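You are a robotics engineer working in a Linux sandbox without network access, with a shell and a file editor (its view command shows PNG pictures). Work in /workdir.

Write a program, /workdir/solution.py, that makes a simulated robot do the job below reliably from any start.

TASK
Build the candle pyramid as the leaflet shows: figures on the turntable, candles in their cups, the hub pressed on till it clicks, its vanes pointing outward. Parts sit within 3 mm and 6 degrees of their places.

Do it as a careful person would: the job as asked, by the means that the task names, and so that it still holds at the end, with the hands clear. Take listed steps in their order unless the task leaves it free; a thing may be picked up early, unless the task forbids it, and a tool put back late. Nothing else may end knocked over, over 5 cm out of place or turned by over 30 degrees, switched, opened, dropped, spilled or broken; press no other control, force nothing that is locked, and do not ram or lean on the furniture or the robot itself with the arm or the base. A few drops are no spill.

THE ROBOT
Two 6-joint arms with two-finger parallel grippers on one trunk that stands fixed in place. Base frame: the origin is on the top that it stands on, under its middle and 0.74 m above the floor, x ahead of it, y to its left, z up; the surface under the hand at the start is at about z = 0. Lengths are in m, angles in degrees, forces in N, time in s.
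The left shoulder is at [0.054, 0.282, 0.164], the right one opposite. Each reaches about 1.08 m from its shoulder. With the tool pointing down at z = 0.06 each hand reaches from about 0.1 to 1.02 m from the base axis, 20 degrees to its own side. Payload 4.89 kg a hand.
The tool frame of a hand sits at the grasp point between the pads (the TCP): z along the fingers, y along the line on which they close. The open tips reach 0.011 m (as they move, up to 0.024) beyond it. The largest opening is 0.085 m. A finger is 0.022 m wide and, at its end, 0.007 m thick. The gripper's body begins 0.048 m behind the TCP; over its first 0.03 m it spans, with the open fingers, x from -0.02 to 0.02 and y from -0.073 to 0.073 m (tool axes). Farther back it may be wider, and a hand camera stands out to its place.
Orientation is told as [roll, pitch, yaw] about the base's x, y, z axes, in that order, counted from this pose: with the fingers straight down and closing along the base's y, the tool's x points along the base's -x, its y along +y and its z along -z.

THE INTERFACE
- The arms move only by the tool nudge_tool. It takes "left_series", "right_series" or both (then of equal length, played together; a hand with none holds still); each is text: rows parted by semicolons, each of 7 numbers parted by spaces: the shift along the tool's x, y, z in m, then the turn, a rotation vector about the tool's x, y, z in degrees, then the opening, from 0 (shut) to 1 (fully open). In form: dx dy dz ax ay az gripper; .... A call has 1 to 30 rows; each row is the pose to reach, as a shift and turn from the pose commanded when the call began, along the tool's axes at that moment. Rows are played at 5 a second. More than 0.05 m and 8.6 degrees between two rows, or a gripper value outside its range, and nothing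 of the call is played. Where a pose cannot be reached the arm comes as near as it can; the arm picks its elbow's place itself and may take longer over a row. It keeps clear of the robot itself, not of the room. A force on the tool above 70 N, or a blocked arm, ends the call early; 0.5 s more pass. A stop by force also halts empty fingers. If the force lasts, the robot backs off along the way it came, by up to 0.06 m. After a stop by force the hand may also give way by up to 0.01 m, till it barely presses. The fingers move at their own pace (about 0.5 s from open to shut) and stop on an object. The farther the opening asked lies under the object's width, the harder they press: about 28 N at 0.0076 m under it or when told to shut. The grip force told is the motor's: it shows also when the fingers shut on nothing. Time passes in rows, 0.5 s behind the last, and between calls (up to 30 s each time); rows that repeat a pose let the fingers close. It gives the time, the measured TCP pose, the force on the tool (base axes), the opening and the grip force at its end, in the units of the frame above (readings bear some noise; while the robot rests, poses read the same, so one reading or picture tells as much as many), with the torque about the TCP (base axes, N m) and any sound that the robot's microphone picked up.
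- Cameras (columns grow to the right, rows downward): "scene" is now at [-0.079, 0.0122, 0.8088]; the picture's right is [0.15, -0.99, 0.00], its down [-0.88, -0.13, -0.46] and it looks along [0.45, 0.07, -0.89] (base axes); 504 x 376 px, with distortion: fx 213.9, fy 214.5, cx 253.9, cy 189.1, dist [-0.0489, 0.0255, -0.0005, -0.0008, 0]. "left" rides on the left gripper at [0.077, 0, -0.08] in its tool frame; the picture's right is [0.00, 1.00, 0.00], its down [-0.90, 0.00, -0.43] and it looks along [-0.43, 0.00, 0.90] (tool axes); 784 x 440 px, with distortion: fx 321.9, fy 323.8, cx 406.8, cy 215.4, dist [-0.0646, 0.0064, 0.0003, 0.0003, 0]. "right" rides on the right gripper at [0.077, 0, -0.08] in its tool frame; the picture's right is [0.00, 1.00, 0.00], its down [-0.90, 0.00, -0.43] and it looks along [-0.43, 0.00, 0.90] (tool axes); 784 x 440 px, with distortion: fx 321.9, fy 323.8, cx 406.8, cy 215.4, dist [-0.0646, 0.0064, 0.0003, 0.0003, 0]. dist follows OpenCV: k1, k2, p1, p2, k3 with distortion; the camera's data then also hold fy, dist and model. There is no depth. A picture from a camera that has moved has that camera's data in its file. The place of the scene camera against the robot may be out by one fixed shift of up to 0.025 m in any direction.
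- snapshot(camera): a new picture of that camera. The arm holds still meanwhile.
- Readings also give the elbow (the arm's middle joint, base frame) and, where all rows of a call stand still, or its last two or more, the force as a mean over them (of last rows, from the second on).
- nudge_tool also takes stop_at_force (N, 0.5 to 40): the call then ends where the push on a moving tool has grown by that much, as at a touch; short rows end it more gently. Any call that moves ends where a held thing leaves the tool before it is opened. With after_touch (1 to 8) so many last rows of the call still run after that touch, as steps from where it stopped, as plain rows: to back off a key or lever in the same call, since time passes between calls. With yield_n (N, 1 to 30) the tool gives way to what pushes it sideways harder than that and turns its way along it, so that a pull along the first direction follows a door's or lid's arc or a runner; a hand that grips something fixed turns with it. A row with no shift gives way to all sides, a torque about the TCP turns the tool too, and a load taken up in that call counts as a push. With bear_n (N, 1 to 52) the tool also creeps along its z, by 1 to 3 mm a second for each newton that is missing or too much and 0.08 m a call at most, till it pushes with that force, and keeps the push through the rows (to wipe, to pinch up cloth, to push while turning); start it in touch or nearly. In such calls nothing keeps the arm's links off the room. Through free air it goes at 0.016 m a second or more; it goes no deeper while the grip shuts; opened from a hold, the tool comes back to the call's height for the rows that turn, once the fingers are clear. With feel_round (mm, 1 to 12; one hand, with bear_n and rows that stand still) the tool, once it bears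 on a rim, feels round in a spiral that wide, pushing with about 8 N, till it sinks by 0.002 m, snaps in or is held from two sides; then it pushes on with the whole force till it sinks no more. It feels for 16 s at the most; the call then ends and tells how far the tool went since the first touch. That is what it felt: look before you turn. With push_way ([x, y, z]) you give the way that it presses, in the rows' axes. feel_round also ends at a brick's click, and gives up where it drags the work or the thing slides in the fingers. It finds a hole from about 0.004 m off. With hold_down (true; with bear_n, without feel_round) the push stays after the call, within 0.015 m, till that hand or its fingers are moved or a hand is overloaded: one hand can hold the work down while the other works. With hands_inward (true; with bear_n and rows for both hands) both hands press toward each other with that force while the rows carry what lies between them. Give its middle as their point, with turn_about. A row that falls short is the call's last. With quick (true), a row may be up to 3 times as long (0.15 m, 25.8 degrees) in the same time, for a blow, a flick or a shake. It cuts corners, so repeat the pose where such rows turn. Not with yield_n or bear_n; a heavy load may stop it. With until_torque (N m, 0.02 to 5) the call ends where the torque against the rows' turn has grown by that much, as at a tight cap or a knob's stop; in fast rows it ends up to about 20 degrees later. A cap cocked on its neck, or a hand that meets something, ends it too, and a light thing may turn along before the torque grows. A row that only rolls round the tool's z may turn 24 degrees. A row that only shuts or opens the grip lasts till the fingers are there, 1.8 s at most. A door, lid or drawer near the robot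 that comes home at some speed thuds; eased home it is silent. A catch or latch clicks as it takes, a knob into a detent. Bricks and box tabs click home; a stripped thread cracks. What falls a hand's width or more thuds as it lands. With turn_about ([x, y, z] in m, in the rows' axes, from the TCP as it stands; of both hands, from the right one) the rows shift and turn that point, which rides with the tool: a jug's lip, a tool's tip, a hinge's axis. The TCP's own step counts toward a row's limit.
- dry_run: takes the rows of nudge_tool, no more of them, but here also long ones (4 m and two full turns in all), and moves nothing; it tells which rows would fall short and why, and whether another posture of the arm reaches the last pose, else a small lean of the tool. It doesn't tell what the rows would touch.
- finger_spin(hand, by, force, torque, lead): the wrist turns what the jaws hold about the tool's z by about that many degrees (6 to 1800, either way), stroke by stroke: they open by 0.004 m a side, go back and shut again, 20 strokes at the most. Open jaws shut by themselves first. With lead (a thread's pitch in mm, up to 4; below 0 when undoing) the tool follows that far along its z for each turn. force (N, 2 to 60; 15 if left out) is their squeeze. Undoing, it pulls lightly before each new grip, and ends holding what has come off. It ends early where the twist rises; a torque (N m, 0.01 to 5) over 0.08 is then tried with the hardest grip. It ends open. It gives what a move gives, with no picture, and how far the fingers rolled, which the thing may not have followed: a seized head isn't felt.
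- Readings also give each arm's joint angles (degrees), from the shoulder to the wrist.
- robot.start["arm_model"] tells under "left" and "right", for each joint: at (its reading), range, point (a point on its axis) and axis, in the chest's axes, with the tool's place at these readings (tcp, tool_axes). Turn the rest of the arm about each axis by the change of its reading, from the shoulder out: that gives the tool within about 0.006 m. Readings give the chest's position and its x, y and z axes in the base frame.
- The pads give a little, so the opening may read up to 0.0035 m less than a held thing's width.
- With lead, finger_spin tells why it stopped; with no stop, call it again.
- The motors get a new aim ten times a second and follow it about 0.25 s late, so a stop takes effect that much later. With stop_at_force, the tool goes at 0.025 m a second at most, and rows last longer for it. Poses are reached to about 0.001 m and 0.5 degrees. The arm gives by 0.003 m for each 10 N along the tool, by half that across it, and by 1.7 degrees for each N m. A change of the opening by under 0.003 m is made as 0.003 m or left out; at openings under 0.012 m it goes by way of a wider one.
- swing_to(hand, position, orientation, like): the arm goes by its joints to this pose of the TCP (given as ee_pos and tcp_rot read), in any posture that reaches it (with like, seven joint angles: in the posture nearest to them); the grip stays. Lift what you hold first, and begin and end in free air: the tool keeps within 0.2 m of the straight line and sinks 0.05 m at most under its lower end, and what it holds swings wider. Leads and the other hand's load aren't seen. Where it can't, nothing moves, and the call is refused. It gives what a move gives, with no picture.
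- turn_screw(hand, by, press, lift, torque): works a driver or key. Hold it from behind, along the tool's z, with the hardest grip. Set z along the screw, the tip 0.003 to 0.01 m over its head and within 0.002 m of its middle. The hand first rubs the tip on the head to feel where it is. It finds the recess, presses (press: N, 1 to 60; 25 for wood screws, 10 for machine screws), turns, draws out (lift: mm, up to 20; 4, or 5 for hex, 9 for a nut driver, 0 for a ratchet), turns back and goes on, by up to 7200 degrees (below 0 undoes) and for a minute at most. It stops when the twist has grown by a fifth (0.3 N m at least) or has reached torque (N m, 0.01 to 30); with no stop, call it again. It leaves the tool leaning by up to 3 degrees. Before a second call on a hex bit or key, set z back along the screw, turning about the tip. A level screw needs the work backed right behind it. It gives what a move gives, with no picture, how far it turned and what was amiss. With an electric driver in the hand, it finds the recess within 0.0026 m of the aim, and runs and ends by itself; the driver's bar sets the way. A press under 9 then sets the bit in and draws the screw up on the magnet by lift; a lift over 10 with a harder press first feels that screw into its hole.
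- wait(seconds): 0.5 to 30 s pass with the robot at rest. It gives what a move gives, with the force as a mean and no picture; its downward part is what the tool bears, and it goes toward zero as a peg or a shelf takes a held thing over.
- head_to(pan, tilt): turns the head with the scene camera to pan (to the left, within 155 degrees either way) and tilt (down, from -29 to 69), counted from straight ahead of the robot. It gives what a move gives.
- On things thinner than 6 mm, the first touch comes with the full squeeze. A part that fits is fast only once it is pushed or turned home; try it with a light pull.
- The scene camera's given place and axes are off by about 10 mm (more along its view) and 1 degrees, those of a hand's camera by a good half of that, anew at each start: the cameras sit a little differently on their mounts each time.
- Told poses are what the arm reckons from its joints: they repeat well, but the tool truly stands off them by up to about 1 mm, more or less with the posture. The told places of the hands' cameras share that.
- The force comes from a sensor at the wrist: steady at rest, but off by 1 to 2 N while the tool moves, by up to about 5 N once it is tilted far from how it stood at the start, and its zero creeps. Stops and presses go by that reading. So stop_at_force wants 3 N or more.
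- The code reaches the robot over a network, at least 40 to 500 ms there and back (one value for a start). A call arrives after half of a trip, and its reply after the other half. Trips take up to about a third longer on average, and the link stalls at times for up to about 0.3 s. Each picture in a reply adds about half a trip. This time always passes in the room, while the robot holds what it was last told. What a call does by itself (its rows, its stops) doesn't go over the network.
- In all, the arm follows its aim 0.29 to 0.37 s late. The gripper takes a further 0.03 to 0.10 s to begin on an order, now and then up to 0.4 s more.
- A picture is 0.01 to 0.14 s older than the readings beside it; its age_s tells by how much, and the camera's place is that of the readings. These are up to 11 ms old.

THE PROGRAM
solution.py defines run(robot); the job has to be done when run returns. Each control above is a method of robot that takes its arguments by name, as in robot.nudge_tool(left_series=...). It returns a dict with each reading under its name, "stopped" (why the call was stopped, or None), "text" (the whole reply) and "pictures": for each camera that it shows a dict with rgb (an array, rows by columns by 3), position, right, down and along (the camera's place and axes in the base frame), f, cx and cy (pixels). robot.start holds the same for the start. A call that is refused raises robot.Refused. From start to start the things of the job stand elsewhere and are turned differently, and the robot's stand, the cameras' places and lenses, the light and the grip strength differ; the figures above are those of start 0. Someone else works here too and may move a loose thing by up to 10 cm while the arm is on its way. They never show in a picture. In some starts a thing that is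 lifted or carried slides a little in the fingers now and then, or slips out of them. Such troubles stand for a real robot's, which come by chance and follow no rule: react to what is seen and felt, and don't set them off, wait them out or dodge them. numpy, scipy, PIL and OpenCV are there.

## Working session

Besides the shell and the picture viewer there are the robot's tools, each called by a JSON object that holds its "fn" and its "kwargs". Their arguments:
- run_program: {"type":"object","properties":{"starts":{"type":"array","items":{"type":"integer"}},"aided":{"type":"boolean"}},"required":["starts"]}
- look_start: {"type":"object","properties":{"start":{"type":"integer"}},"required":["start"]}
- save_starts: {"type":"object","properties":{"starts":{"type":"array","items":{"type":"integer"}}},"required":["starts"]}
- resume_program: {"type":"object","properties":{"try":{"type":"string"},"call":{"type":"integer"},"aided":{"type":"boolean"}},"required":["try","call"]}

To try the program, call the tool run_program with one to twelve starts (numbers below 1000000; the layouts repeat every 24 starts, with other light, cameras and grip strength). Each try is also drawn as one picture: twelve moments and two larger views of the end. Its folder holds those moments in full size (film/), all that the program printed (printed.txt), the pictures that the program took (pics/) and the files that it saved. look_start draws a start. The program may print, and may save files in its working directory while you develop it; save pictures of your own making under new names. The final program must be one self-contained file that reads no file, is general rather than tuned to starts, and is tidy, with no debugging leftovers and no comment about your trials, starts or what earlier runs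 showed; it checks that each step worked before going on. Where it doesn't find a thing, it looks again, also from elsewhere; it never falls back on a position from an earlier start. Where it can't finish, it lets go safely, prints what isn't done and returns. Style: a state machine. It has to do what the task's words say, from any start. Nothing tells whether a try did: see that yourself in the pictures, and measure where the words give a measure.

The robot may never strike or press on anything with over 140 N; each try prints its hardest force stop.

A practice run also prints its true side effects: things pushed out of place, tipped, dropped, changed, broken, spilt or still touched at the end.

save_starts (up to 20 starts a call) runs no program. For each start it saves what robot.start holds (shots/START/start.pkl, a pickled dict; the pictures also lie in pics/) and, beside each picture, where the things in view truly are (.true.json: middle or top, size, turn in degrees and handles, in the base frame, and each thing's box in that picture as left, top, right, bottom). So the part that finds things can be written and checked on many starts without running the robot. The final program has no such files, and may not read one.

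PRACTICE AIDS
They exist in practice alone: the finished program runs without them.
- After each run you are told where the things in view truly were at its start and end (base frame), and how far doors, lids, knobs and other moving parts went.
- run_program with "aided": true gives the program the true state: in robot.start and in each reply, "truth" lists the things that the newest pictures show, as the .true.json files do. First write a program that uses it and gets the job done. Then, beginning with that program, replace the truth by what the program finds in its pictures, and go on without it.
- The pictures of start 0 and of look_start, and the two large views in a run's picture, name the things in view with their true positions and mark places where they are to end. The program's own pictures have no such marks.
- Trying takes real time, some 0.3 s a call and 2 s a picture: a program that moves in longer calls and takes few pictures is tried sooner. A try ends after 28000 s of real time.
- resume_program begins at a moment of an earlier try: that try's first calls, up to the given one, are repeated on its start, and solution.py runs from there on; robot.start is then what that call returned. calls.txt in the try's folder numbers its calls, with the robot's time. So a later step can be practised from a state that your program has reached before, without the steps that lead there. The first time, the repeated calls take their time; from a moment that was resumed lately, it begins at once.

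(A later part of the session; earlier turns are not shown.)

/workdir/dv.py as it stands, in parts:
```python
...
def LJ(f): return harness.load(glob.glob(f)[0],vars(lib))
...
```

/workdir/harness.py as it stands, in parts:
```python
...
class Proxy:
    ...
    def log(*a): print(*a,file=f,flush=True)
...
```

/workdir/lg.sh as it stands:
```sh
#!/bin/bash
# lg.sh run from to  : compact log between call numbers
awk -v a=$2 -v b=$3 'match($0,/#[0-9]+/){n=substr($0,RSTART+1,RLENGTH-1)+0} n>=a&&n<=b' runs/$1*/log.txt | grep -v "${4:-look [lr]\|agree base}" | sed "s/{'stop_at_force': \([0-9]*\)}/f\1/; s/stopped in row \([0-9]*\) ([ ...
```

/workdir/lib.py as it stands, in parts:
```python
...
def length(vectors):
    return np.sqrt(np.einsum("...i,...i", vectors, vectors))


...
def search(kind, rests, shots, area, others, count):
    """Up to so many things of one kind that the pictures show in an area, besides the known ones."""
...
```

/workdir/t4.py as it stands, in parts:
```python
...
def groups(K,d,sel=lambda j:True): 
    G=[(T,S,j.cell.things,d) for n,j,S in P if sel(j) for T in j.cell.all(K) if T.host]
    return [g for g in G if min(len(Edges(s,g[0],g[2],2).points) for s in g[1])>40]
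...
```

View /workdir/v/m.png

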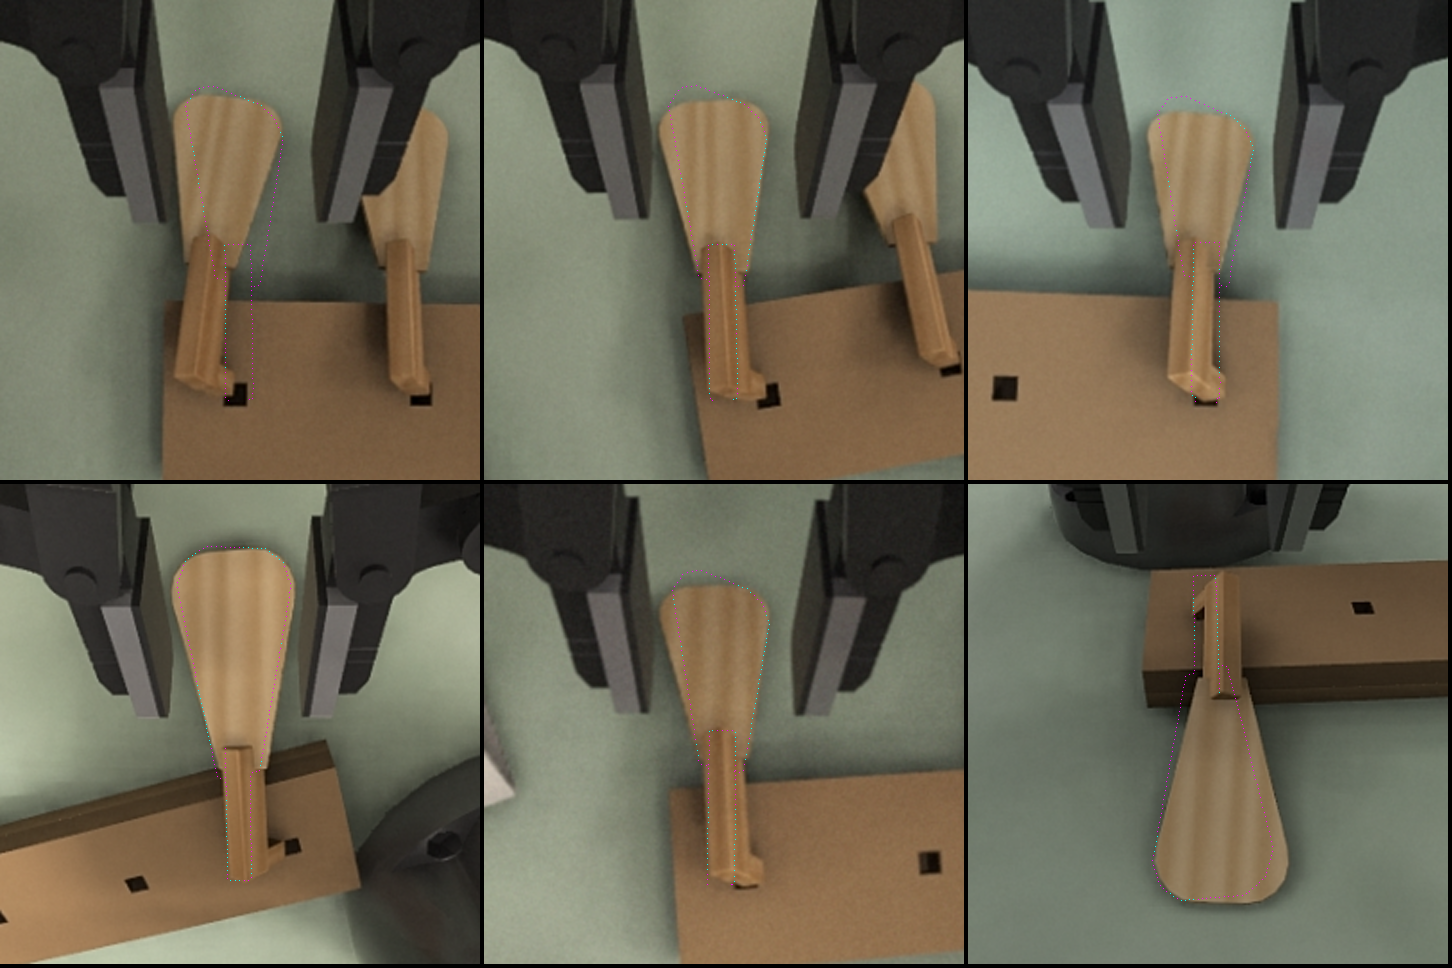

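```bash
cd /workdir && export OMP_NUM_THREADS=1 && cat > t.py <<'E'
from dv import *
import re
for r in (72,73,74,75,76,77,80,81,82):
    tt={int(m[0]):float(m[1]) for m in re.findall(r'#(\d+) [lr] \d+r.*? t([\d.]+) ',open(f'runs/028_start{r}/log.txt').read())}
    H={}
    for f in sorted(glob.glob(f'runs/028_start{r}/shot_*.pkl')):
        n=int(f[-8:-4]); t=tt[max(k for k in tt if k<n)]
        for v in LJ(f)['truth']:
            if v['name']=='fan vane' and v['centre'][2]<0.02:
                k=next((k for k in H if length(np.array(k)-v['centre'])<0.025),tuple(v['centre']))
                h=H.setdefault(k,[])
                if h and abs(h[-1][0]-v['tilt'])<3: h[-1][2]=int(t)
                else: h.append([v['tilt'],int(t),int(t)])
    print(r,[h for h in H.values() if len(h)>1],[h[0][2] for h in H.values() if len(h)==1])
E
python t.py; ./lg.sh 028_start78 50 300 "agree base" | cut -c1-150 | head -120
```

```text
72 [[[16, 10, 1101], [40, 1123, 1460]], [[16, 10, 1101], [40, 1123, 1460], [43, 1486, 2148]], [[16, 10, 1532], [19, 1537, 1537], [37, 1559, 2148]]] [1101, 1015]
73 [] [1344, 1078, 1012, 1140, 1208]
74 [] [1096, 1313, 1376, 1229, 1165]
75 [[[16, 8, 968], [37, 989, 1215], [41, 1232, 1339]], [[16, 8, 968], [40, 989, 1215]]] [968, 1407, 1477]
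76 [[[16, 8, 1132], [37, 1165, 1214]], [[15, 8, 1132], [44, 1165, 3597]], [[16, 8, 2096], [19, 2100, 2100], [46, 2138, 3597]]] [1132, 2100]
77 [] [919, 1190, 1271, 988, 1061]
80 [] [935, 1001, 859, 1130, 1189, 18]
81 [[[15, 9, 1638], [37, 1658, 2154]], [[17, 9, 1327], [37, 1344, 2154]]] [1258, 1638, 1327]
82 [[[15, 8, 1804], [37, 1846, 2112]]] [1553, 1804, 1737, 1616, 792]
#50 look l [325.0 -62.0 294.1] yaw -159.9 tilt 20.2 off aim [ 0.4 -0.4  0.4]
CHOOSE #50  real 186 cpu 33
APPROACH #50 turntable real 186 cpu 33
#52 l 15r  t128.7 [0.4787, 0.2414, 0.5804] F [0.3, -1.4, 0.1] w 0.0851   
#53 l 5r  t132.5 [0.4788, 0.2414, 0.5803] F [0.1, -1.1, 0.3] w 0.0285   
#55 l 25r  t139.3 [0.2168, 0.2561, 0.2528] F [-0.8, 0.4, 0.4] w 0.0285   
GRIP #55 turntable real 208 cpu 34
#56 look l [216.8 255.8 252.5] yaw 21.0 tilt 14.8 off aim [-0.2  0.3 -0.9]
agree turntable 0.93 [196.9 246.9 -0.2] yaw 80.9 tilt 0.2
#57 l 17r f8 t144.8 [0.1998, 0.2477, 0.1852] F [-1.0, 0.2, 1.2] w 0.0285   
#58 look l [199.6 247.3 185.1] yaw 21.0 tilt 14.8 off aim [-0.2 -0.4 -0.4]
agree turntable 0.94 [196.9 246.7 -0.4] yaw 80.9 tilt 0.2
#59 l 3r f8 t147.3 [0.1998, 0.2477, 0.1853] F [-0.7, 0.3, 1.3] w 0.0285   
#60 l 5r  t149.6 [0.1998, 0.2477, 0.1853] F [-0.9, -0.1, 1.3] w 0.0061   
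#61 l 9r f8 t152.6 [0.1999, 0.2478, 0.2148] F [-0.8, 0.4, -0.5] w 0.0061   
CARRY #61 turntable real 221 cpu 34
#63 l 30r  t155.6 [0.2245, 0.2578, 0.3141] F [-0.7, 0.4, 0.6] w 0.0 stopped in row 5 (left hand): the held thing left the tool; the commanded pose is 
PRINT CARRY: the left arm was held up: stopped in row 5 (left hand): the held thing left the tool; the commanded pose is now the measured one
RECOVER #63 turntable real 223 cpu 35
#64 l 5r  t157.8 [0.2246, 0.2578, 0.3139] F [-0.7, -0.1, 0.2] w 0.0   
PRINT The turntable has slipped out.
#65 l 5r  t160.2 [0.2246, 0.2578, 0.3139] F [-0.7, 0.0, 0.3] w 0.008   
INSPECT #65 turntable real 226 cpu 35
#67 l 25r  t167.0 [0.4799, 0.2398, 0.58] F [-0.2, -0.6, -0.4] w 0.008   
#69 r 13r  t171.4 [0.2469, -0.1831, 0.3033] F [0.5, 0.7, 0.8] w 0.0851   
#70 look r [246.3 -184.2 303.2] yaw -120.0 tilt 15.2 off aim [-0.8  0.1 -0. ]
#72 r 14r  t176.8 [0.4147, -0.1612, 0.3035] F [0.4, 0.7, 1.1] w 0.0851   
#73 look r [414.1 -162.1 303.8] yaw -45.1 tilt 15.1 off aim [-0.4  0.2  0.5]
#75 r 22r  t184.0 [0.4501, -0.349, 0.5805] F [-0.6, 0.6, 0.3] w 0.0851   
#76 l 5r  t186.6 [0.4799, 0.2397, 0.58] F [-0.2, -0.7, -0.2] w 0.0851   
#78 l 20r  t192.3 [0.3858, 0.0559, 0.3032] F [0.6, -0.1, 0.6] w 0.0851   
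#79 look l [386.0 55.3 303.0] yaw 59.9 tilt 14.9 off aim [ 0.2 -0.6 -0.3]
#81 l 5r  t196.1 [0.414, 0.0342, 0.3033] F [-0.2, 0.0, 0.3] w 0.0851   
#82 look l [414.0 33.5 302.9] yaw 45.0 tilt 14.9 off aim [-0.5 -0.4 -0.3]
CHOOSE #82 turntable real 255 cpu 36
SEEK #82 turntable real 255 cpu 36
#84 l 26r  t204.4 [0.2317, 0.2564, 0.2567] F [-0.4, 0.3, 1.1] w 0.0851   
#85 look l [231.7 255.8 256.6] yaw 179.9 tilt 20.3 off aim [-0.1 -0.3 -0.3]
#87 l 18r  t210.7 [0.2477, 0.3292, 0.245] F [-0.4, -1.0, 0.4] w 0.0851   
#88 look l [247.9 328.8 244.7] yaw 70.3 tilt 0.1 off aim [-0.1 -0.6 -0.2]
APPROACH #88 turntable real 268 cpu 38
#90 l 18r  t218.1 [0.4785, 0.2409, 0.5797] F [-0.3, -0.3, -0.2] w 0.0851   
#91 l 5r  t221.1 [0.4784, 0.2409, 0.5796] F [0.0, -0.5, -0.3] w 0.0281   
#93 l 13r  t225.6 [0.2982, 0.2694, 0.2418] F [0.0, -0.2, 0.4] w 0.0281   
GRIP #93 turntable real 277 cpu 39
#94 look l [298.6 268.9 241.4] yaw 173.1 tilt 9.5 off aim [ 0.2  0.4 -0.4]
agree turntable 0.90 [218.7 251.7 0.7] yaw 82.3 tilt 23.8
#95 l 17r f8 t231.0 [0.2893, 0.2632, 0.1724] F [-0.1, -0.3, 0.1] w 0.0281   
#96 look l [289.5 262.7 172.3] yaw 171.3 tilt 10.6 off aim [-0.2  0.3  0.4]
agree turntable 0.92 [218.6 252.0 0.5] yaw 82.2 tilt 23.7
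#97 l 3r f8 t233.8 [0.2885, 0.2632, 0.1726] F [0.1, -0.4, 0.4] w 0.0281   
#98 l 5r  t236.2 [0.2886, 0.2635, 0.1718] F [-0.3, -0.4, 0.5] w 0.0061   
#99 l 9r f8 t239.1 [0.2885, 0.2631, 0.2018] F [-0.4, 0.3, -0.9] w 0.0061   
CARRY #99 turntable real 287 cpu 39
#101 l 30r  t247.5 [0.4087, 0.0592, 0.3524] F [0.1, 0.0, -0.6] w 0.0061   
#102 l 11r  t250.8 [0.3118, -0.0635, 0.2438] F [0.9, -1.0, -1.2] w 0.0061   
#104 r 18r  t256.7 [0.3172, -0.1529, 0.1153] F [2.1, 0.8, 1.9] w 0.0851   
LINE_UP #104 turntable real 304 cpu 40
#105 look r [317.0 -153.7 115.2] yaw -89.7 tilt 39.8 off aim [ 0.8  0.1 -0.1]
#106 look l [312.2 -64.1 243.4] yaw 178.6 tilt 14.8 off aim [-0.4 -0.2 -1.1]
agree turntable 0.87 [316.5 -63.8 58.9] yaw 88.5 tilt 0.4
off seat [ 0.25  0.35 43.04] [-0.  -0.5 -0. ] change [-1.4 -0.1 -0.8] [ 0.2 -0.6  0.1]
#107 l 8r f4 t261.3 [0.3132, -0.0646, 0.2217] F [0.6, -0.9, -0.3] w 0.0061   
#108 look r [317.0 -153.7 115.3] yaw -89.7 tilt 39.8 off aim [0.2 0.1 0. ]
#109 look l [313.3 -65.1 221.3] yaw 178.6 tilt 14.3 off aim [-0.1 -0.6 -0. ]
agree turntable 0.90 [316.1 -64.7 36.6] yaw 88.5 tilt 0.0
off seat [-0.18 -0.59 20.78] [ 0.  -0.  -0.1] change [-0.2 -0.1  0.2] [ 0.  -0.1  0. ]
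ENTER #109 turntable real 314 cpu 41
#110 l 10r f4 t266.3 [0.3133, -0.0646, 0.215] F [0.4, -1.0, -0.7] w 0.0061   
INSERT #110 turntable real 316 cpu 41
#111 l 20r f4 t271.1 [0.3132, -0.0641, 0.2005] F [0.4, -0.9, 0.6] w 0.0061 FSTOP 19 
#112 look r [317.0 -153.7 115.3] yaw -89.7 tilt 39.8 off aim [0.2 0.1 0. ]
#113 look l [313.9 -64.7 200.4] yaw 178.6 tilt 14.3 off aim [ 0.4 -0.3 -0.2]
agree turntable 0.91 [316.5 -64.1 15.5] yaw 88.5 tilt 0.2
off seat [ 0.   -0.1  -0.33] [ 0.1  0.1 -0.1] change [0.3 0.  0.1] [-0.1  0.1  0. ]
RELEASE #113 turntable real 324 cpu 41
#114 l 5r  t275.3 [0.3132, -0.0641, 0.2005] F [0.2, -0.8, 0.0] w 0.0141   
#115 l 17r f8 t279.8 [0.2958, -0.0638, 0.2681] F [1.2, -1.2, -0.2] w 0.0141   
CHECK #115 turntable real 329 cpu 41
#116 look r [317.0 -153.7 115.3] yaw -89.7 tilt 39.8 off aim [0.2 0.1 0. ]
#117 look l [296.1 -64.5 267.8] yaw 178.6 tilt 14.3 off aim [-0.2 -0.2 -0.5]
agree turntable 0.94 [316.5 -64.2 15.6] yaw 88.6 tilt 0.1
off seat [ 0.05 -0.16 -0.26] [-0.1  0.  -0. ] change [-0.  -0.1  0.1] [-0.3 -0.1  0. ]
CHOOSE #117 turntable real 332 cpu 42
APPROACH #117 snowman real 332 cpu 42
#119 r 18r  t287.1 [0.4507, -0.3486, 0.5799] F [-0.5, 0.6, 0.2] w 0.0851   
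#121 l 16r  t292.3 [0.4788, 0.2401, 0.5798] F [0.3, -0.7, 0.0] w 0.0141   
#122 l 5r  t296.5 [0.4789, 0.24, 0.5797] F [0.3, -0.7, 0.3] w 0.0467   
#124 l 17r  t301.9 [0.3136, 0.1905, 0.0923] F [-0.5, -0.8, -0.1] w 0.0467   
GRIP #124 snowman real 348 cpu 44
#125 look l [314.0 190.0 92.2] yaw -95.3 tilt 22.9 off aim [-0.4 -0.1 -0.3]
agree snowman 0.80 [317.2 224.9 -0.1] yaw 25.1 tilt 0.5
#126 l 18r f8 t307.5 [0.3162, 0.2178, 0.0286] F [0.3, -0.9, 0.1] w 0.0467   
#127 look l [316.6 217.3 28.4] yaw -94.7 tilt 22.9 off aim [ 0.  -0.2  0.3]
agree snowman 0.80 [316.9 224.0 0.6] yaw 25.3 tilt 0.3
#128 l 3r f8 t310.1 [0.3164, 0.2168, 0.0285] F [0.6, -0.5, 0.1] w 0.0467   
#129 l 5r  t312.4 [0.3164, 0.2168, 0.0285] F [0.6, -0.6, 0.4] w 0.0247   
#130 l 9r f8 t315.4 [0.3157, 0.2171, 0.0585] F [-0.9, -0.4, -1.3] w 0.0247   
CARRY #130 snowman real 361 cpu 44
#132 l 30r  t323.5 [0.3655, 0.0058, 0.1384] F [-1.1, 0.2, 0.3] w 0.0247   
#133 l 19r  t328.4 [0.3562, -0.0648, 0.1063] F [-0.5, 0.3, 1.0] w 0.0247   
#135 r 20r  t334.9 [0.2719, -0.1093, 0.1423] F [-0.5, 0.4, 0.9] w 0.0851   
LINE_UP #135 snowman real 387 cpu 45
#136 look r [271.7 -110.1 142.3] yaw -149.7 tilt 39.9 off aim [-0.  -0.2 -0.2]
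#137 look l [356.4 -65.5 106.1] yaw -1.2 tilt 22.6 off aim [-0.3 -0.4 -0.7]
agree snowman 0.70 [348.8 -65.4 77.6] yaw 119.8 tilt 0.4
off seat [-1.11 -0.19 34.53] [ 0.4 -0.2  0. ] change [-0.2  0.2  0.5] [-0.2  0.3 -1. ]
#138 l 8r f4 t339.9 [0.3574, -0.065, 0.085] F [-1.0, 0.1, 1.1] w 0.0247   
#139 look r [271.6 -110.1 142.3] yaw -149.7 tilt 39.9 off aim [-0.1 -0.2 -0.2]
#140 look l [357.4 -65.8 84.9] yaw -1.4 tilt 22.7 off aim [-0.1 -0.7 -0.1]
agree snowman 0.68 [350.1 -66.0 56.3] yaw 120.6 tilt 0.1
off seat [ 0.16 -0.59 13.13] [ 0.  -0.1  0. ] change [0.3 0.  0. ] [-0.2  0.  -0.8]
ENTER #140 snowman real 398 cpu 46
#141 l 11r f4 t345.3 [0.3576, -0.0653, 0.0789] F [-1.4, 0.9, 1.0] w 0.0247   
INSERT #141 snowman real 402 cpu 46
#142 l 13r f4 t348.8 [0.3581, -0.0655, 0.0711] F [-1.1, 0.0, 1.4] w 0.0247 FSTOP 12 
#143 look r [271.6 -110.1 142.3] yaw -149.7 tilt 39.9 off aim [-0.1 -0.2 -0.2]
#144 look l [358.3 -65.9 70.7] yaw -1.9 tilt 22.7 off aim [ 0.4 -0.7 -0.2]
agree turntable 0.58 [317.6 -64.7 14.9] yaw 87.4 tilt 0.2
agree snowman 0.66 [350.6 -66.1 42.2] yaw 120.2 tilt 0.1
```

```bash
cd /workdir && for r in 72 73 74 75 76 77 80 81 82; do echo == $r; grep -A9 "^GRIP.*vane" runs/028_start$r/log.txt | grep " [lr] [0-9]*r \|^GRIP" | sed 's/.*\(t[0-9.]*\) \[.*, \([0-9.]*\)\] F \(\[[^]]*\]\) w \([0-9.]*\).*/\1 \3 \4/; s/^GRIP.*/\n/' | tr '\n' ' ' | sed 's/   /\n/g' | awk 'NF>12'; done
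```

```text
== 72
  t1015.1 [0.5, -0.5, -1.2] 0.0299 t1017.6 [0.3, -0.3, -1.0] 0.0299 t1019.9 [0.0, -1.0, -1.2] 0.0079 t1022.8 [0.4, -0.5, -1.8] 0.0079
t1101.1 [0.2, 1.2, -0.3] 0.0299 t1103.5 [0.1, 1.0, -0.9] 0.0299 t1105.8 [0.3, 2.2, 0.2] 0.0079 t1108.6 [-0.4, 1.1, -2.0] 0.0079
t1178.4 [0.1, 0.0, -0.8] 0.0299 t1180.9 [0.1, 0.0, -0.8] 0.0851 t1185.8 [0.2, 0.1, -0.6] 0.0851
t1248.6 [0.2, -0.4, -1.4] 0.0304 t1251.1 [0.4, -0.6, -1.2] 0.0851 t1256.0 [0.1, -0.6, -0.3] 0.0851
t1319.1 [-0.1, -0.2, -1.5] 0.0297 t1321.6 [-0.2, 0.1, -1.6] 0.0851 t1326.5 [-0.2, -0.4, -0.7] 0.0851
t1389.6 [-0.1, -0.4, -1.6] 0.0299 t1392.1 [-0.2, -0.5, -1.6] 0.0851 t1397.1 [0.1, -0.1, -0.5] 0.0851
t1460.1 [-0.3, -0.3, -1.0] 0.0304 t1462.6 [0.0, 0.2, -1.3] 0.0304 t1464.8 [-0.2, 0.8, -0.2] 0.0079 t1467.8 [-0.3, -0.1, -1.0] 0.0079
t1537.8 [-0.4, 0.1, -0.6] 0.0299 t1540.1 [-0.2, -0.2, -0.2] 0.0299 t1542.5 [-0.5, 0.5, -0.7] 0.0079 t1545.3 [-0.3, 0.8, -1.9] 0.0079
t1613.0 [0.2, -0.5, -1.1] 0.0299 t1615.5 [0.1, -0.6, -1.0] 0.0851 t1620.4 [0.2, 0.0, -0.5] 0.0851
t1682.7 [0.3, -0.8, -1.0] 0.0299 t1685.1 [0.5, -0.7, -1.1] 0.0851 t1690.0 [0.1, -0.1, -0.2] 0.0851
t1931.2 [0.7, -0.6, -0.7] 0.0304 t1933.7 [0.8, -0.5, -0.6] 0.0851 t1938.6 [0.8, -0.3, -0.6] 0.0851
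t2000.5 [1.0, -0.7, -0.9] 0.0299 t2003.0 [1.1, -0.6, -1.0] 0.0847 t2007.9 [0.8, -0.7, -0.3] 0.0847
== 73
  t1012.2 [0.3, -0.7, -1.0] 0.0295 t1013.9 [0.1, -0.7, -1.2] 0.0295 t1015.8 [0.3, -0.5, -1.1] 0.0079 t1018.3 [0.4, -0.6, -1.8] 0.0079
t1078.6 [0.1, -0.8, -1.2] 0.0299 t1080.3 [0.0, -0.5, -1.3] 0.0299 t1082.2 [-0.4, -0.7, -0.9] 0.0079 t1084.5 [0.3, -0.9, -1.7] 0.0079
t1140.4 [0.6, 0.8, -1.1] 0.0295 t1142.1 [0.7, 0.2, -1.7] 0.0295 t1144.0 [0.7, 0.1, -1.6] 0.0079 t1146.5 [0.7, 0.4, -1.5] 0.0079
t1208.8 [0.7, 0.2, -0.9] 0.0299 t1210.5 [0.4, 0.6, -1.4] 0.0299 t1212.4 [0.6, 0.2, -1.4] 0.0079 t1214.9 [0.3, 0.5, -1.2] 0.0079
t1272.2 [0.1, 0.5, -0.6] 0.0299 t1273.8 [0.8, -0.9, 0.6] 0.0295 t1275.7 [1.0, 0.6, 1.0] 0.0079 t1278.2 [0.7, 0.7, -1.9] 0.0079
t1344.8 [0.4, -0.1, -1.3] 0.0299 t1346.5 [0.8, 0.5, -0.4] 0.0299 t1348.4 [0.7, 0.0, -0.8] 0.0079 t1350.9 [0.4, 0.2, -1.9] 0.0079 
== 74
  t1096.4 [0.1, 0.4, -0.1] 0.03 t1098.3 [0.7, 0.4, 0.0] 0.03 t1100.3 [0.7, 0.4, 0.1] 0.0081 t1102.9 [0.2, -0.1, -0.4] 0.0081
t1165.9 [0.1, 1.1, -0.2] 0.03 t1167.7 [0.3, 0.7, 0.0] 0.03 t1169.9 [0.1, 0.8, 0.2] 0.0081 t1172.6 [0.5, 0.9, -0.4] 0.0081
t1229.1 [0.2, 1.1, 0.2] 0.03 t1231.0 [0.0, 0.6, 0.4] 0.03 t1233.2 [0.1, 0.5, 0.7] 0.0081 t1235.8 [0.5, 1.2, -0.5] 0.0081
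t1313.5 [-0.1, 0.0, 0.2] 0.03 t1315.4 [0.3, -0.2, 0.4] 0.03 t1317.4 [0.2, -0.3, 0.3] 0.0081 t1320.0 [0.0, -0.3, -0.6] 0.0081
t1376.5 [0.2, 1.0, 0.3] 0.03 t1378.4 [0.3, 0.3, 0.1] 0.03 t1380.4 [-0.2, -0.1, 0.5] 0.0081 t1382.9 [0.0, 0.5, -0.3] 0.0081
t1460.4 [-0.4, 0.0, -0.7] 0.03 t1462.7 [-0.8, -0.6, -0.7] 0.0852 t1466.7 [-0.7, 0.3, -0.4] 0.0852
t1651.5 [-0.9, -0.7, -0.2] 0.03 t1653.7 [-0.7, -0.6, -0.6] 0.0849 t1657.7 [-1.7, -0.3, -0.1] 0.0849
t1727.1 [-1.0, -0.2, -0.5] 0.03 t1729.3 [-0.8, -0.3, -0.2] 0.0849 t1733.3 [-1.3, -0.7, -0.2] 0.0849
t1813.5 [-1.0, -0.5, -0.3] 0.0303 t1815.7 [-0.7, -0.4, -0.4] 0.0852 t1819.7 [-1.4, -0.2, 0.1] 0.0852
t1883.7 [-0.5, -0.9, 0.0] 0.0303 t1886.0 [-0.6, -0.9, -0.1] 0.0849 t1890.0 [-1.3, -0.3, -0.5] 0.0849
t2072.0 [-1.2, -1.0, -0.1] 0.0297 t2074.2 [-1.6, -0.7, -0.3] 0.0852 t2078.2 [-1.2, -0.8, 0.1] 0.0852
t2262.5 [-1.7, -0.4, 0.4] 0.0297 t2264.7 [-1.7, -0.4, 0.4] 0.0849 t2268.8 [-1.8, 0.0, 0.3] 0.0849
== 75
  t968.2 [1.2, 0.7, 0.0] 0.03 t969.8 [0.7, -1.4, 1.2] 0.03 t971.7 [2.1, -1.1, 2.7] 0.0082 t974.2 [1.3, -0.1, -1.7] 0.0082
t1036.2 [0.0, -0.7, -1.2] 0.03 t1038.4 [-0.2, -0.7, -1.0] 0.085 t1042.3 [-0.1, -0.4, -0.6] 0.085
t1094.7 [0.1, -0.6, -0.8] 0.03 t1096.8 [0.1, -0.6, -0.8] 0.0846 t1100.6 [0.1, 0.0, -0.3] 0.0846
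t1152.5 [0.1, -0.5, -0.9] 0.03 t1154.6 [0.2, -0.2, -1.1] 0.085 t1158.4 [0.1, -0.3, -0.2] 0.085
t1215.3 [0.8, -0.5, -0.9] 0.0296 t1216.9 [1.2, -0.2, -0.8] 0.0296 t1218.8 [0.7, 0.2, -0.5] 0.0082 t1221.4 [0.6, -0.8, -1.7] 0.0082
t1280.0 [0.0, -0.8, -0.8] 0.03 t1282.2 [-0.2, -0.7, -0.5] 0.085 t1286.0 [0.0, -0.8, -0.4] 0.085
t1339.3 [0.6, -0.3, -0.8] 0.0304 t1340.9 [0.8, -0.5, -1.1] 0.0304 t1342.8 [0.9, -0.7, 5.8] 0.0082 t1345.4 [0.4, 0.1, -1.5] 0.0082
t1407.2 [0.9, -0.6, -0.3] 0.03 t1408.8 [0.4, -1.0, -0.7] 0.03 t1410.8 [0.8, -0.9, -0.6] 0.0082 t1413.1 [0.6, -0.4, -1.0] 0.0082
t1477.4 [0.8, -0.6, -1.2] 0.03 t1479.0 [1.1, -0.9, -0.8] 0.03 t1480.9 [0.8, -1.0, -0.7] 0.0082 t1483.4 [1.2, -0.7, -1.7] 0.0082
t1540.9 [0.8, -0.6, -1.0] 0.03 t1542.5 [0.9, -0.6, -0.7] 0.03 t1544.4 [0.7, -0.7, -1.0] 0.0082 t1546.9 [0.7, -1.0, -1.2] 0.0082 
== 76
  t1132.2 [0.4, 1.0, 4.5] 0.0301 t1133.8 [1.5, 0.6, 4.2] 0.0301 t1135.8 [0.1, 0.1, 4.2] 0.0079 t1138.1 [-0.1, 0.3, 0.2] 0.0079
t1214.6 [-0.6, 0.5, 0.0] 0.0301 t1216.2 [-0.5, 0.4, 0.4] 0.0301 t1218.2 [-0.9, 0.1, 7.0] 0.0079 t1220.7 [-0.4, -0.1, 0.0] 0.0079
t1282.5 [-0.2, -0.1, 0.0] 0.0187 t1284.8 [-0.3, -0.1, -0.1] 0.0851 t1288.4 [0.2, 0.2, 0.7] 0.0851
t1564.0 [-0.2, 0.0, 0.8] 0.0301 t1565.6 [-0.1, 0.1, 0.7] 0.0301 t1567.5 [-0.5, 0.3, 1.0] 0.0079 t1570.1 [-0.4, 0.1, 0.6] 0.0079
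t2100.7 [-0.4, 0.5, 0.9] 0.0304 t2102.2 [-0.5, 0.3, 3.0] 0.0304 t2104.2 [-0.5, 1.0, 7.1] 0.0079 t2106.7 [-0.2, 0.3, 0.6] 0.0079
t2601.3 [-0.4, 0.4, -1.1] 0.0295 t2603.4 [-0.6, 0.3, -1.1] 0.0851 t2607.0 [-0.1, 0.1, -0.4] 0.0851
t3041.2 [0.5, 0.5, -0.5] 0.0304 t3048.2 [0.4, 0.1, 0.0] 0.0304 t3050.0 [0.6, -0.1, 0.4] 0.0304 t3053.5 [0.0, 0.6, -0.4] 0.0851
t3324.3 [-0.7, 0.2, -0.8] 0.0301 t3326.5 [-0.5, 0.2, -0.9] 0.0848 t3330.0 [-0.2, 0.3, 0.3] 0.0848
== 77
  t919.8 [0.1, 0.9, 0.6] 0.0181 t921.5 [0.0, 0.9, 0.6] 0.0181 t923.4 [-0.1, 0.7, 0.4] 0.008 t925.9 [-0.3, 0.9, 0.1] 0.008
t988.0 [0.1, 0.2, 0.3] 0.03 t989.7 [-0.4, 0.4, 0.6] 0.03 t991.6 [0.3, 0.3, 0.0] 0.008 t994.2 [0.0, 0.1, -0.6] 0.008
t1061.4 [-0.6, 0.2, 0.6] 0.03 t1063.1 [-0.6, 0.5, 0.1] 0.03 t1065.0 [0.2, 0.3, 0.8] 0.008 t1067.6 [-0.2, 0.7, -0.7] 0.008
t1127.0 [-1.0, 0.8, 1.0] 0.03 t1128.8 [-0.2, 0.3, 0.8] 0.03 t1130.7 [-0.3, 0.7, 0.8] 0.008 t1133.3 [-0.6, -0.1, 0.8] 0.008
t1190.0 [-0.6, 1.5, 1.2] 0.03 t1191.7 [-0.3, 1.5, 0.8] 0.03 t1193.6 [-0.4, 1.7, 1.1] 0.008 t1196.1 [-0.6, 1.0, 0.6] 0.008
t1271.9 [0.3, 0.8, 1.4] 0.03 t1273.6 [-0.2, 0.6, 1.2] 0.03 t1275.7 [-0.1, 0.8, 2.0] 0.008 t1278.2 [-0.9, 1.0, 0.5] 0.008 
== 80
  t859.0 [-1.0, -0.5, 0.3] 0.0301 t860.6 [-1.1, -0.2, -0.3] 0.0301 t862.5 [-1.6, -0.4, -0.4] 0.008 t865.0 [-1.6, -0.6, -0.5] 0.008
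t935.6 [-0.7, -0.3, -0.2] 0.0301 t937.2 [-0.8, -0.9, -0.4] 0.0301 t939.1 [-0.5, -0.8, -0.5] 0.008 t941.6 [-1.5, -0.5, -0.9] 0.008
t1001.5 [-1.0, 0.2, -0.1] 0.0301 t1003.1 [-1.5, -0.6, -0.4] 0.0301 t1005.0 [-1.5, -0.8, -0.5] 0.008 t1007.5 [-1.9, -0.8, -0.9] 0.008
t1064.1 [-0.7, -0.4, 0.1] 0.0301 t1065.7 [-0.5, -0.4, 0.0] 0.0301 t1067.5 [-0.6, -0.9, 0.2] 0.008 t1070.0 [-0.8, -0.7, -1.3] 0.008
t1130.6 [-0.8, -0.3, -0.9] 0.0301 t1132.1 [-1.4, -0.8, -1.0] 0.0301 t1134.2 [-1.4, -0.5, -1.2] 0.008 t1136.7 [-1.9, -0.3, -1.4] 0.008
t1189.7 [-1.0, -1.0, -1.0] 0.0301 t1191.3 [-1.4, -0.4, -0.8] 0.0301 t1193.2 [-1.6, -0.5, -0.9] 0.008 t1195.7 [-1.5, -0.4, -1.8] 0.008 
== 81
  t1258.9 [-0.3, 0.2, -1.0] 0.03 t1260.6 [-0.2, 0.1, -1.0] 0.03 t1262.5 [-0.4, -0.1, -0.9] 0.0081 t1265.0 [-0.1, -0.1, -1.0] 0.0081
t1327.7 [-0.5, 1.7, -1.2] 0.03 t1329.3 [-1.1, 2.2, -0.9] 0.03 t1331.2 [-1.3, 0.9, -0.3] 0.0081 t1333.7 [-1.0, 1.7, -1.6] 0.0081
t1384.2 [0.1, -0.4, -0.9] 0.03 t1386.3 [-0.1, 0.1, -1.0] 0.0853 t1389.9 [0.0, -1.0, -0.5] 0.0853
t1638.7 [-0.3, 2.2, -0.5] 0.03 t1640.3 [1.1, 1.7, 1.9] 0.03 t1642.2 [-0.2, 2.4, 1.1] 0.0081 t1644.8 [-1.0, 2.6, -1.9] 0.0081
t1701.7 [-0.4, 0.3, -0.9] 0.03 t1703.8 [-0.4, -0.2, -1.2] 0.0853 t1707.4 [-0.2, -0.8, -0.4] 0.0853
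== 82
  t1553.0 [-0.4, -1.0, -0.7] 0.03 t1554.6 [-0.3, -1.4, -0.5] 0.03 t1556.7 [-0.6, -1.2, -0.7] 0.0079 t1559.2 [-0.7, -1.0, -1.2] 0.0079
t1616.0 [-0.7, -1.4, -1.0] 0.03 t1617.5 [-0.7, -1.0, -0.6] 0.03 t1619.7 [-0.6, -0.8, -0.9] 0.0079 t1622.2 [-0.4, -1.0, -1.3] 0.0079
t1677.8 [-0.6, -1.1, -0.7] 0.03 t1679.4 [-0.1, -0.9, -0.8] 0.03 t1681.5 [-0.2, -1.2, -0.8] 0.0079 t1683.8 [-0.4, -1.5, -1.0] 0.0079
t1737.3 [-0.2, -0.8, -0.9] 0.03 t1738.9 [-0.5, -0.6, -0.6] 0.03 t1740.8 [-0.5, -1.2, -0.3] 0.0079 t1743.4 [-0.4, -0.4, -1.5] 0.0079
t1804.3 [-0.3, -1.1, -1.1] 0.03 t1805.8 [-0.4, -2.5, 2.6] 0.0295 t1807.8 [-0.3, -0.7, -0.8] 0.0079 t1810.3 [-0.2, -1.5, -1.1] 0.0079
t1890.9 [-0.4, -0.4, -1.3] 0.03 t1893.0 [-0.4, -0.4, -1.5] 0.0852 t1896.8 [-0.6, 0.1, -1.4] 0.0852 
```

```bash
cd /workdir && cat > sl.py <<'E'
import re,sys,glob,numpy as np
for run in sorted(sum([glob.glob(f'runs/{a}*') for a in sys.argv[1:]],[])):
    out=[];st=''
    for l in open(run+'/log.txt'):
        if l[0]!=' ' and not l.startswith('PRINT'): st=l.split()
        m=re.search(r'change \[(.*)\] \[(.*)\]',l)
        if m and st[0]!='CHECK' and st[0]!='PRESS':
            a,b=(np.array(x.split(),float) for x in m.groups())
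            if np.abs(a).max()>2 or np.abs(b).max()>3.5: out.append(f'{st[0][:3]}{st[1]} {st[2][:4]} {a} {b}')
    print(run[5:],len(out)); print(*['   '+o for o in out[:12]],sep='\n')
E
python sl.py 028 025_start55
```

```text
025_start55 2
   INS#238 cros [ 0.6  0.2 -0.1] [-0.1  4.7  0.2]
   INS#284 cros [ 0.7  0.1 -0.3] [0.5 5.  0. ]
028_start72 3
   LIN#129 fir [-0.3 -1.  -1.7] [ 5.1 -0.3 -0.7]
   LIN#225 cros [-0.4  0.6  4.5] [-0.4 -0.4  0.1]
   LIN#617 vane [-2.9  0.7 -4.3] [ 0.  -6.5 -0.1]
028_start73 3
   INS#396 cand [14.1  0.3 20.8] [0.3 2.7 1.4]
   LIN#437 cand [-10.9   1.3 -15. ] [-0.1 -0.9 -0.1]
   LIN#468 hub [-0.5  2.  -0. ] [-3.7 -0.1  0.5]
028_start74 0

028_start75 6
   LIN#139 fir [-1.   2.7 -1.4] [-6.1 -2.3  2.8]
   LIN#239 cros [0.8 1.3 1.4] [-9.  -0.6  0.3]
   LIN#239 cros [-0.1 -0.9 -1.1] [ 8.2 -0.  -0.2]
   LIN#575 vane [-1.1 -0.2 -3.7] [-0.7 -5.8 -0.2]
   LIN#637 vane [-1.6  1.  -0.6] [-0.9 -5.7 -0.2]
   LIN#733 vane [-0.9  0.6 -2.2] [-1.3  4.1 -0.1]
028_start76 13
   LIN#98 snow [ 1.6 -0.6 -3.3] [ 4.9  1.7 -2.1]
   LIN#258 cros [0.8 1.7 0.5] [-6.3 -0.4  0.1]
   LIN#258 cros [-0.1 -1.3 -0.5] [ 6.1  0.1 -0. ]
   INS#311 cand [11.3  0.3 20.1] [-0.6  3.2  0.5]
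   LIN#350 cand [-10.5   0.2 -13.7] [ 1.  -0.7  0.4]
   INS#388 cand [ -6.8   0.4 -13.3] [-2.1  4.6  0.7]
   LIN#392 cand [11.7 -0.  21.5] [ 1.2 -3.9 -0.5]
   LIN#392 cand [ 2.2 -0.1  3.2] [2.2 0.6 3.6]
   LIN#392 cand [1.4 0.4 2.4] [ 0.5 -0.3  1.5]
   LIN#392 cand [ 8.4 -0.4 10.6] [1.7 3.  1.9]
   LIN#392 cand [-2.6 -0.3  1.1] [-0.9 -3.7 -2.3]
   LIN#547 vane [ 2.2 -0.4  0.9] [-0.8  0.6  0.7]
028_start77 3
   LIN#143 fir [-1.3 -1.6 -1.7] [ 6.3 -0.9 -2.9]
   LIN#177 post [1.2 0.2 3.2] [ 0.2 -0.1  0.8]
   LIN#240 cros [ 0.8 -0.1  3.7] [-0.5 -0.3  0.1]
028_start78 0

028_start80 2
   LIN#130 fir [-1.8  1.3 -1.5] [-6.  -0.   4.7]
   LIN#161 post [-3.3  0.6  0.9] [-1.1 -1.2 -2.4]
028_start81 7
   LIN#87 turn [ 0.4  0.4 -0.4] [ 2.4 -0.5  9.4]
   LIN#242 post [ 4.7 -0.1 -1.3] [-0.5  1.3 -2.3]
   LIN#310 cros [ 0.2 -0.9  1.8] [ 8.9 -0.7 -0.4]
   LIN#310 cros [ 0.3  1.2 -1.1] [-8.7  0.   0.1]
   INS#454 cand [10.2 -1.4 22.6] [ 1.7 -4.4 -1.1]
   LIN#531 cand [-2.5 -0.2 -0.8] [-0.4 -0.2 -0. ]
   LIN#531 cand [-2.7  0.3 -3.2] [-0.9 -2.1 -0.4]
028_start82 5
   LIN#67 turn [-0.7  0.2  6.4] [-1.6 -3.3 -1.6]
   LIN#229 turn [ 1.7 -0.1  2.1] [-0.  -0.1 -0. ]
   LIN#328 turn [-0.   1.6 15.8] [-1.3 -2.1 -0.5]
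   LIN#414 fir [-0.7  1.  -0.2] [-4.4 -0.1  1.1]
   LIN#562 cand [-0.2 -0.2  3. ] [0.3 0.4 0.5]
```

```bash
cd /workdir && ./lg.sh 028_start82 50 110 "agree base\|look [lr]" | cut -c1-130 | head -70; for r in 73 76 81; do grep -B14 "PRINT CHECK" runs/028_start$r/log.txt | grep -v "look" | cut -c1-130; done
```

```text
CHOOSE #50  real 159 cpu 32
APPROACH #50 turntable real 159 cpu 32
#52 l 15r  t97.5 [0.5493, 0.1503, 0.58] F [0.0, 0.2, 0.1] w 0.0852   
#53 l 5r  t109.3 [0.5493, 0.1502, 0.5799] F [0.0, -0.1, -0.1] w 0.0355   
#55 l 20r  t114.2 [0.1365, 0.1533, 0.1544] F [1.2, -1.5, 0.0] w 0.0355   
GRIP #55 turntable real 209 cpu 42
agree turntable 0.95 [116.4 208.9 -0.5] yaw 80.5 tilt 0.7
#57 l 18r f8 t118.7 [0.1192, 0.1997, 0.1051] F [1.1, -1.8, -0.2] w 0.0355   
agree turntable 0.89 [116.4 208.6 -0.5] yaw 80.3 tilt 0.6
#59 l 3r f8 t120.3 [0.1193, 0.1997, 0.1051] F [0.7, -1.4, 0.0] w 0.0355   
#60 l 5r  t122.2 [0.1193, 0.1996, 0.1051] F [0.5, -1.7, 0.4] w 0.0139   
#61 l 9r f8 t124.7 [0.1188, 0.199, 0.1345] F [0.6, -1.4, -1.4] w 0.0139   
CARRY #61 turntable real 219 cpu 43
#63 l 30r  t131.8 [0.2423, 0.0741, 0.168] F [-0.2, -0.2, -1.1] w 0.0137   
#64 l 30r  t138.6 [0.3465, -0.0822, 0.3193] F [-0.9, 0.1, -0.1] w 0.0137   
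#65 l 28r  t144.9 [0.2709, -0.0566, 0.1653] F [-0.4, 0.7, 0.0] w 0.0137   
#67 r 30r  t152.4 [0.3611, -0.0414, 0.1155] F [1.0, -2.0, -0.3] w 0.0852   
LINE_UP #67 turntable real 243 cpu 43
agree turntable 0.62 [279.5 -68.5 56.1] yaw -87.9 tilt 3.4
off seat [ 4.15 -4.41 40.05] [-2.8 -2.   2.4] change [-0.7  0.2  6.4] [-1.6 -3.3 -1.6]
#70 l 7r f4 t155.0 [0.2709, -0.0571, 0.1474] F [-1.4, 0.6, -0.4] w 0.0137   
agree turntable 0.62 [275.3 -64.3 37.3] yaw -90.1 tilt 0.1
off seat [-0.14 -0.08 21.2 ] [-0.1  0.   0.1] change [0.  0.1 0.1] [-0.1 -0.  -0. ]
ENTER #72 turntable real 253 cpu 44
#73 l 10r f4 t158.3 [0.2709, -0.057, 0.1413] F [-0.6, 1.1, -0.3] w 0.0137   
INSERT #73 turntable real 255 cpu 44
#74 l 20r f4 t161.7 [0.2708, -0.0571, 0.1304] F [-0.5, 0.6, 1.0] w 0.0137 FSTOP 14 
#75 l 12r f10 t163.6 [0.2705, -0.0568, 0.1303] F [-0.5, 0.9, 2.0] w 0.0137 FSTOP 6 
agree turntable 0.62 [275.3 -64.2 20.3] yaw -90.2 tilt 0.2
off seat [-0.12  0.04  4.19] [-0.2 -0.  -0. ] change [-0.  -0.1  0.2] [0.1 0.1 0. ]
BACK_OUT #77 turntable real 262 cpu 45
#78 l 6r f8 t166.1 [0.2713, -0.0576, 0.1466] F [-0.5, 0.9, -0.7] w 0.0137   
LINE_UP #78 turntable real 263 cpu 45
agree turntable 0.61 [275.6 -64.4 36.9] yaw -90.2 tilt 0.0
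off seat [-0.1   0.16 20.79] [-0.   0.   0.1] change [ 0.   0.1 -0.3] [-0.1 -0.1  0. ]
ENTER #80 turntable real 266 cpu 45
#81 l 10r f4 t169.3 [0.2712, -0.0577, 0.1411] F [-0.9, 0.8, -0.4] w 0.0137   
INSERT #81 turntable real 268 cpu 45
#82 l 21r f4 t172.9 [0.2712, -0.0577, 0.1303] F [-0.7, 0.7, 0.5] w 0.0137 FSTOP 15 
#83 l 12r f10 t174.8 [0.2711, -0.0575, 0.1303] F [-0.4, 0.2, 1.7] w 0.0137 FSTOP 7 
agree turntable 0.63 [275.7 -64.6 20.3] yaw -90.2 tilt 0.1
off seat [-0.06  0.18  4.17] [-0.1  0.   0. ] change [-0.1  0.  -0.1] [ 0.1  0.1 -0. ]
BACK_OUT #85 turntable real 275 cpu 45
#86 l 6r f8 t177.3 [0.2714, -0.0576, 0.1468] F [-1.0, 0.8, -1.5] w 0.0137   
LINE_UP #86 turntable real 276 cpu 45
agree turntable 0.61 [275.8 -64.6 37.0] yaw -90.2 tilt 0.1
off seat [ 0.02  0.17 20.85] [0.1 0.1 0. ] change [-0.1 -0.2 -0. ] [-0.1  0.1  0. ]
ENTER #88 turntable real 279 cpu 46
#89 l 10r f4 t180.6 [0.2716, -0.057, 0.1413] F [-0.9, 0.9, -0.2] w 0.0137   
INSERT #89 turntable real 281 cpu 46
#90 l 21r f4 t184.1 [0.2714, -0.0574, 0.13] F [-0.5, 0.5, 1.0] w 0.0137 FSTOP 15 
#91 l 12r f10 t186.0 [0.2712, -0.0571, 0.1299] F [-0.9, 0.8, 1.6] w 0.0137 FSTOP 7 
agree turntable 0.61 [275.9 -64.5 20.3] yaw -90.2 tilt 0.1
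off seat [0.08 0.21 4.18] [-0.1  0.   0. ] change [ 0.1 -0.   0.1] [ 0.   0.  -0.1]
BACK_OUT #93 turntable real 289 cpu 46
#94 l 6r f8 t188.5 [0.2716, -0.0575, 0.1471] F [-0.4, 0.6, -0.8] w 0.0137   
LINE_UP #94 turntable real 291 cpu 46
agree turntable 0.63 [276.4 -64.2 37.2] yaw -90.2 tilt 0.4
off seat [ 0.11  0.34 21.09] [ 0.4 -0.1  0. ] change [ 0.1 -0.2 -0.1] [-0.1 -0.   0.1]
#97 l 4r f4 t190.6 [0.2716, -0.0574, 0.1469] F [-1.0, 1.0, -0.5] w 0.0137   
agree turntable 0.61 [276.3 -64.8 37.0] yaw -90.2 tilt 0.1
off seat [-0.06 -0.41 20.93] [-0.1 -0.   0.1] change [0.1 0.2 0.2] [-0.  0. -0.]
ENTER #99 turntable real 298 cpu 47
#100 l 10r f4 t194.0 [0.2716, -0.0572, 0.1414] F [-0.4, 1.2, -0.1] w 0.0137   
INSERT #100 turntable real 301 cpu 47
#101 l 20r f4 t197.4 [0.2715, -0.0572, 0.1302] F [-0.2, 0.8, 0.7] w 0.0137 FSTOP 14 
#102 l 12r f10 t199.3 [0.2713, -0.0568, 0.1301] F [-0.3, 0.6, 1.4] w 0.0137 FSTOP 7 
agree turntable 0.63 [275.9 -64.4 20.3] yaw -90.3 tilt 0.2
off seat [-0.03  0.11  4.2 ] [-0.1  0.1 -0. ] change [-0.2  0.4 -0.3] [0.1 0.1 0. ]
BACK_OUT #104 turntable real 310 cpu 47
      agree candle 0.51 [383.6 -130.9 15.8] yaw 177.8 tilt 0.3
      agree candle 0.40 [394.5 -137.0 -3.9] yaw 178.4 tilt 15.6
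      agree candle 0.56 [385.3 -132.2 -9.0] yaw 177.1 tilt 2.3
      agree candle 0.56 [385.3 -132.2 -9.0] yaw 177.1 tilt 2.3
      off seat [  1.47  -1.16 -25.26] [-1.4 -1.8 -0. ] change [14.1  0.3 20.8] [0.3 2.7 1.4]
RELEASE #399 candle real 901 cpu 97
    #400 l 5r  t802.5 [0.3882, -0.1342, 0.0745] F [-0.4, -0.6, -1.3] w 0.0223   (3.3s)
    #401 l 16r {'stop_at_force': 8} t806.4 [0.4173, -0.1528, 0.1345] F [-0.8, -0.4, -2.0] w 0.0223   (2.8s)
CHECK #401 candle real 907 cpu 97
      agree candle 0.65 [383.4 -130.6 -2.5] yaw 176.3 tilt 0.6
      off seat [ -0.38   0.49 -18.77] [0.3 0.5 0. ] change [-1.8  1.6  6.5] [ 1.8  2.3 -0.7]
PRINT CHECK: the candle does not sit right
      agree candle 0.51 [244.1 -19.4 15.1] yaw 81.9 tilt 0.6
      agree candle 0.34 [263.5 -21.8 6.6] yaw 82.5 tilt 30.9
      agree candle 0.59 [241.8 -18.7 -7.6] yaw 81.7 tilt 3.0
      agree candle 0.59 [241.8 -18.7 -7.6] yaw 81.7 tilt 3.0
      off seat [ -2.76   0.68 -23.35] [ 1.1  2.8 -0. ] change [11.3  0.3 20.1] [-0.6  3.2  0.5]
RELEASE #314 candle real 789 cpu 86
    #315 l 5r  t656.5 [0.2428, -0.0189, 0.0751] F [0.7, -0.8, 0.2] w 0.0223   (3.1s)
    #316 l 17r {'stop_at_force': 8} t660.7 [0.2164, -0.0159, 0.1398] F [0.8, -0.3, -0.2] w 0.0223   (3.4s)
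CHECK #316 candle real 795 cpu 86
      agree candle 0.65 [243.2 -19.5 -1.0] yaw 81.6 tilt 1.6
      off seat [ -1.47  -0.01 -16.74] [ 0.1  1.6 -0. ] change [ 1.4 -0.8  6.6] [-1.  -1.2 -0.1]
PRINT CHECK: the candle does not sit right
      agree candle 0.57 [363.0 -135.2 15.6] yaw -142.4 tilt 1.5
      agree candle 0.57 [354.5 -132.1 -7.2] yaw -142.1 tilt 10.9
      agree candle 0.58 [360.0 -133.5 -8.8] yaw -142.5 tilt 4.7
      agree candle 0.58 [360.0 -133.5 -8.8] yaw -142.5 tilt 4.7
      off seat [ -2.55   1.84 -24.6 ] [2.6 3.9 0. ] change [10.2 -1.4 22.6] [ 1.7 -4.4 -1.1]
RELEASE #457 candle real 1185 cpu 176
    #458 l 5r  t971.4 [0.3683, -0.1363, 0.074] F [0.5, 0.6, -0.5] w 0.0213   (3.5s)
    #459 l 16r {'stop_at_force': 8} t975.3 [0.4039, -0.1417, 0.1338] F [0.2, 0.8, -0.8] w 0.0213   (2.7s)
CHECK #459 candle real 1192 cpu 176
      agree candle 0.64 [361.0 -134.0 -4.7] yaw -142.7 tilt 1.9
      off seat [ -1.56   1.22 -20.58] [1.2 1.5 0. ] change [ 1.  -0.5  4. ] [-1.5 -2.3 -0.2]
PRINT CHECK: the candle does not sit right
```

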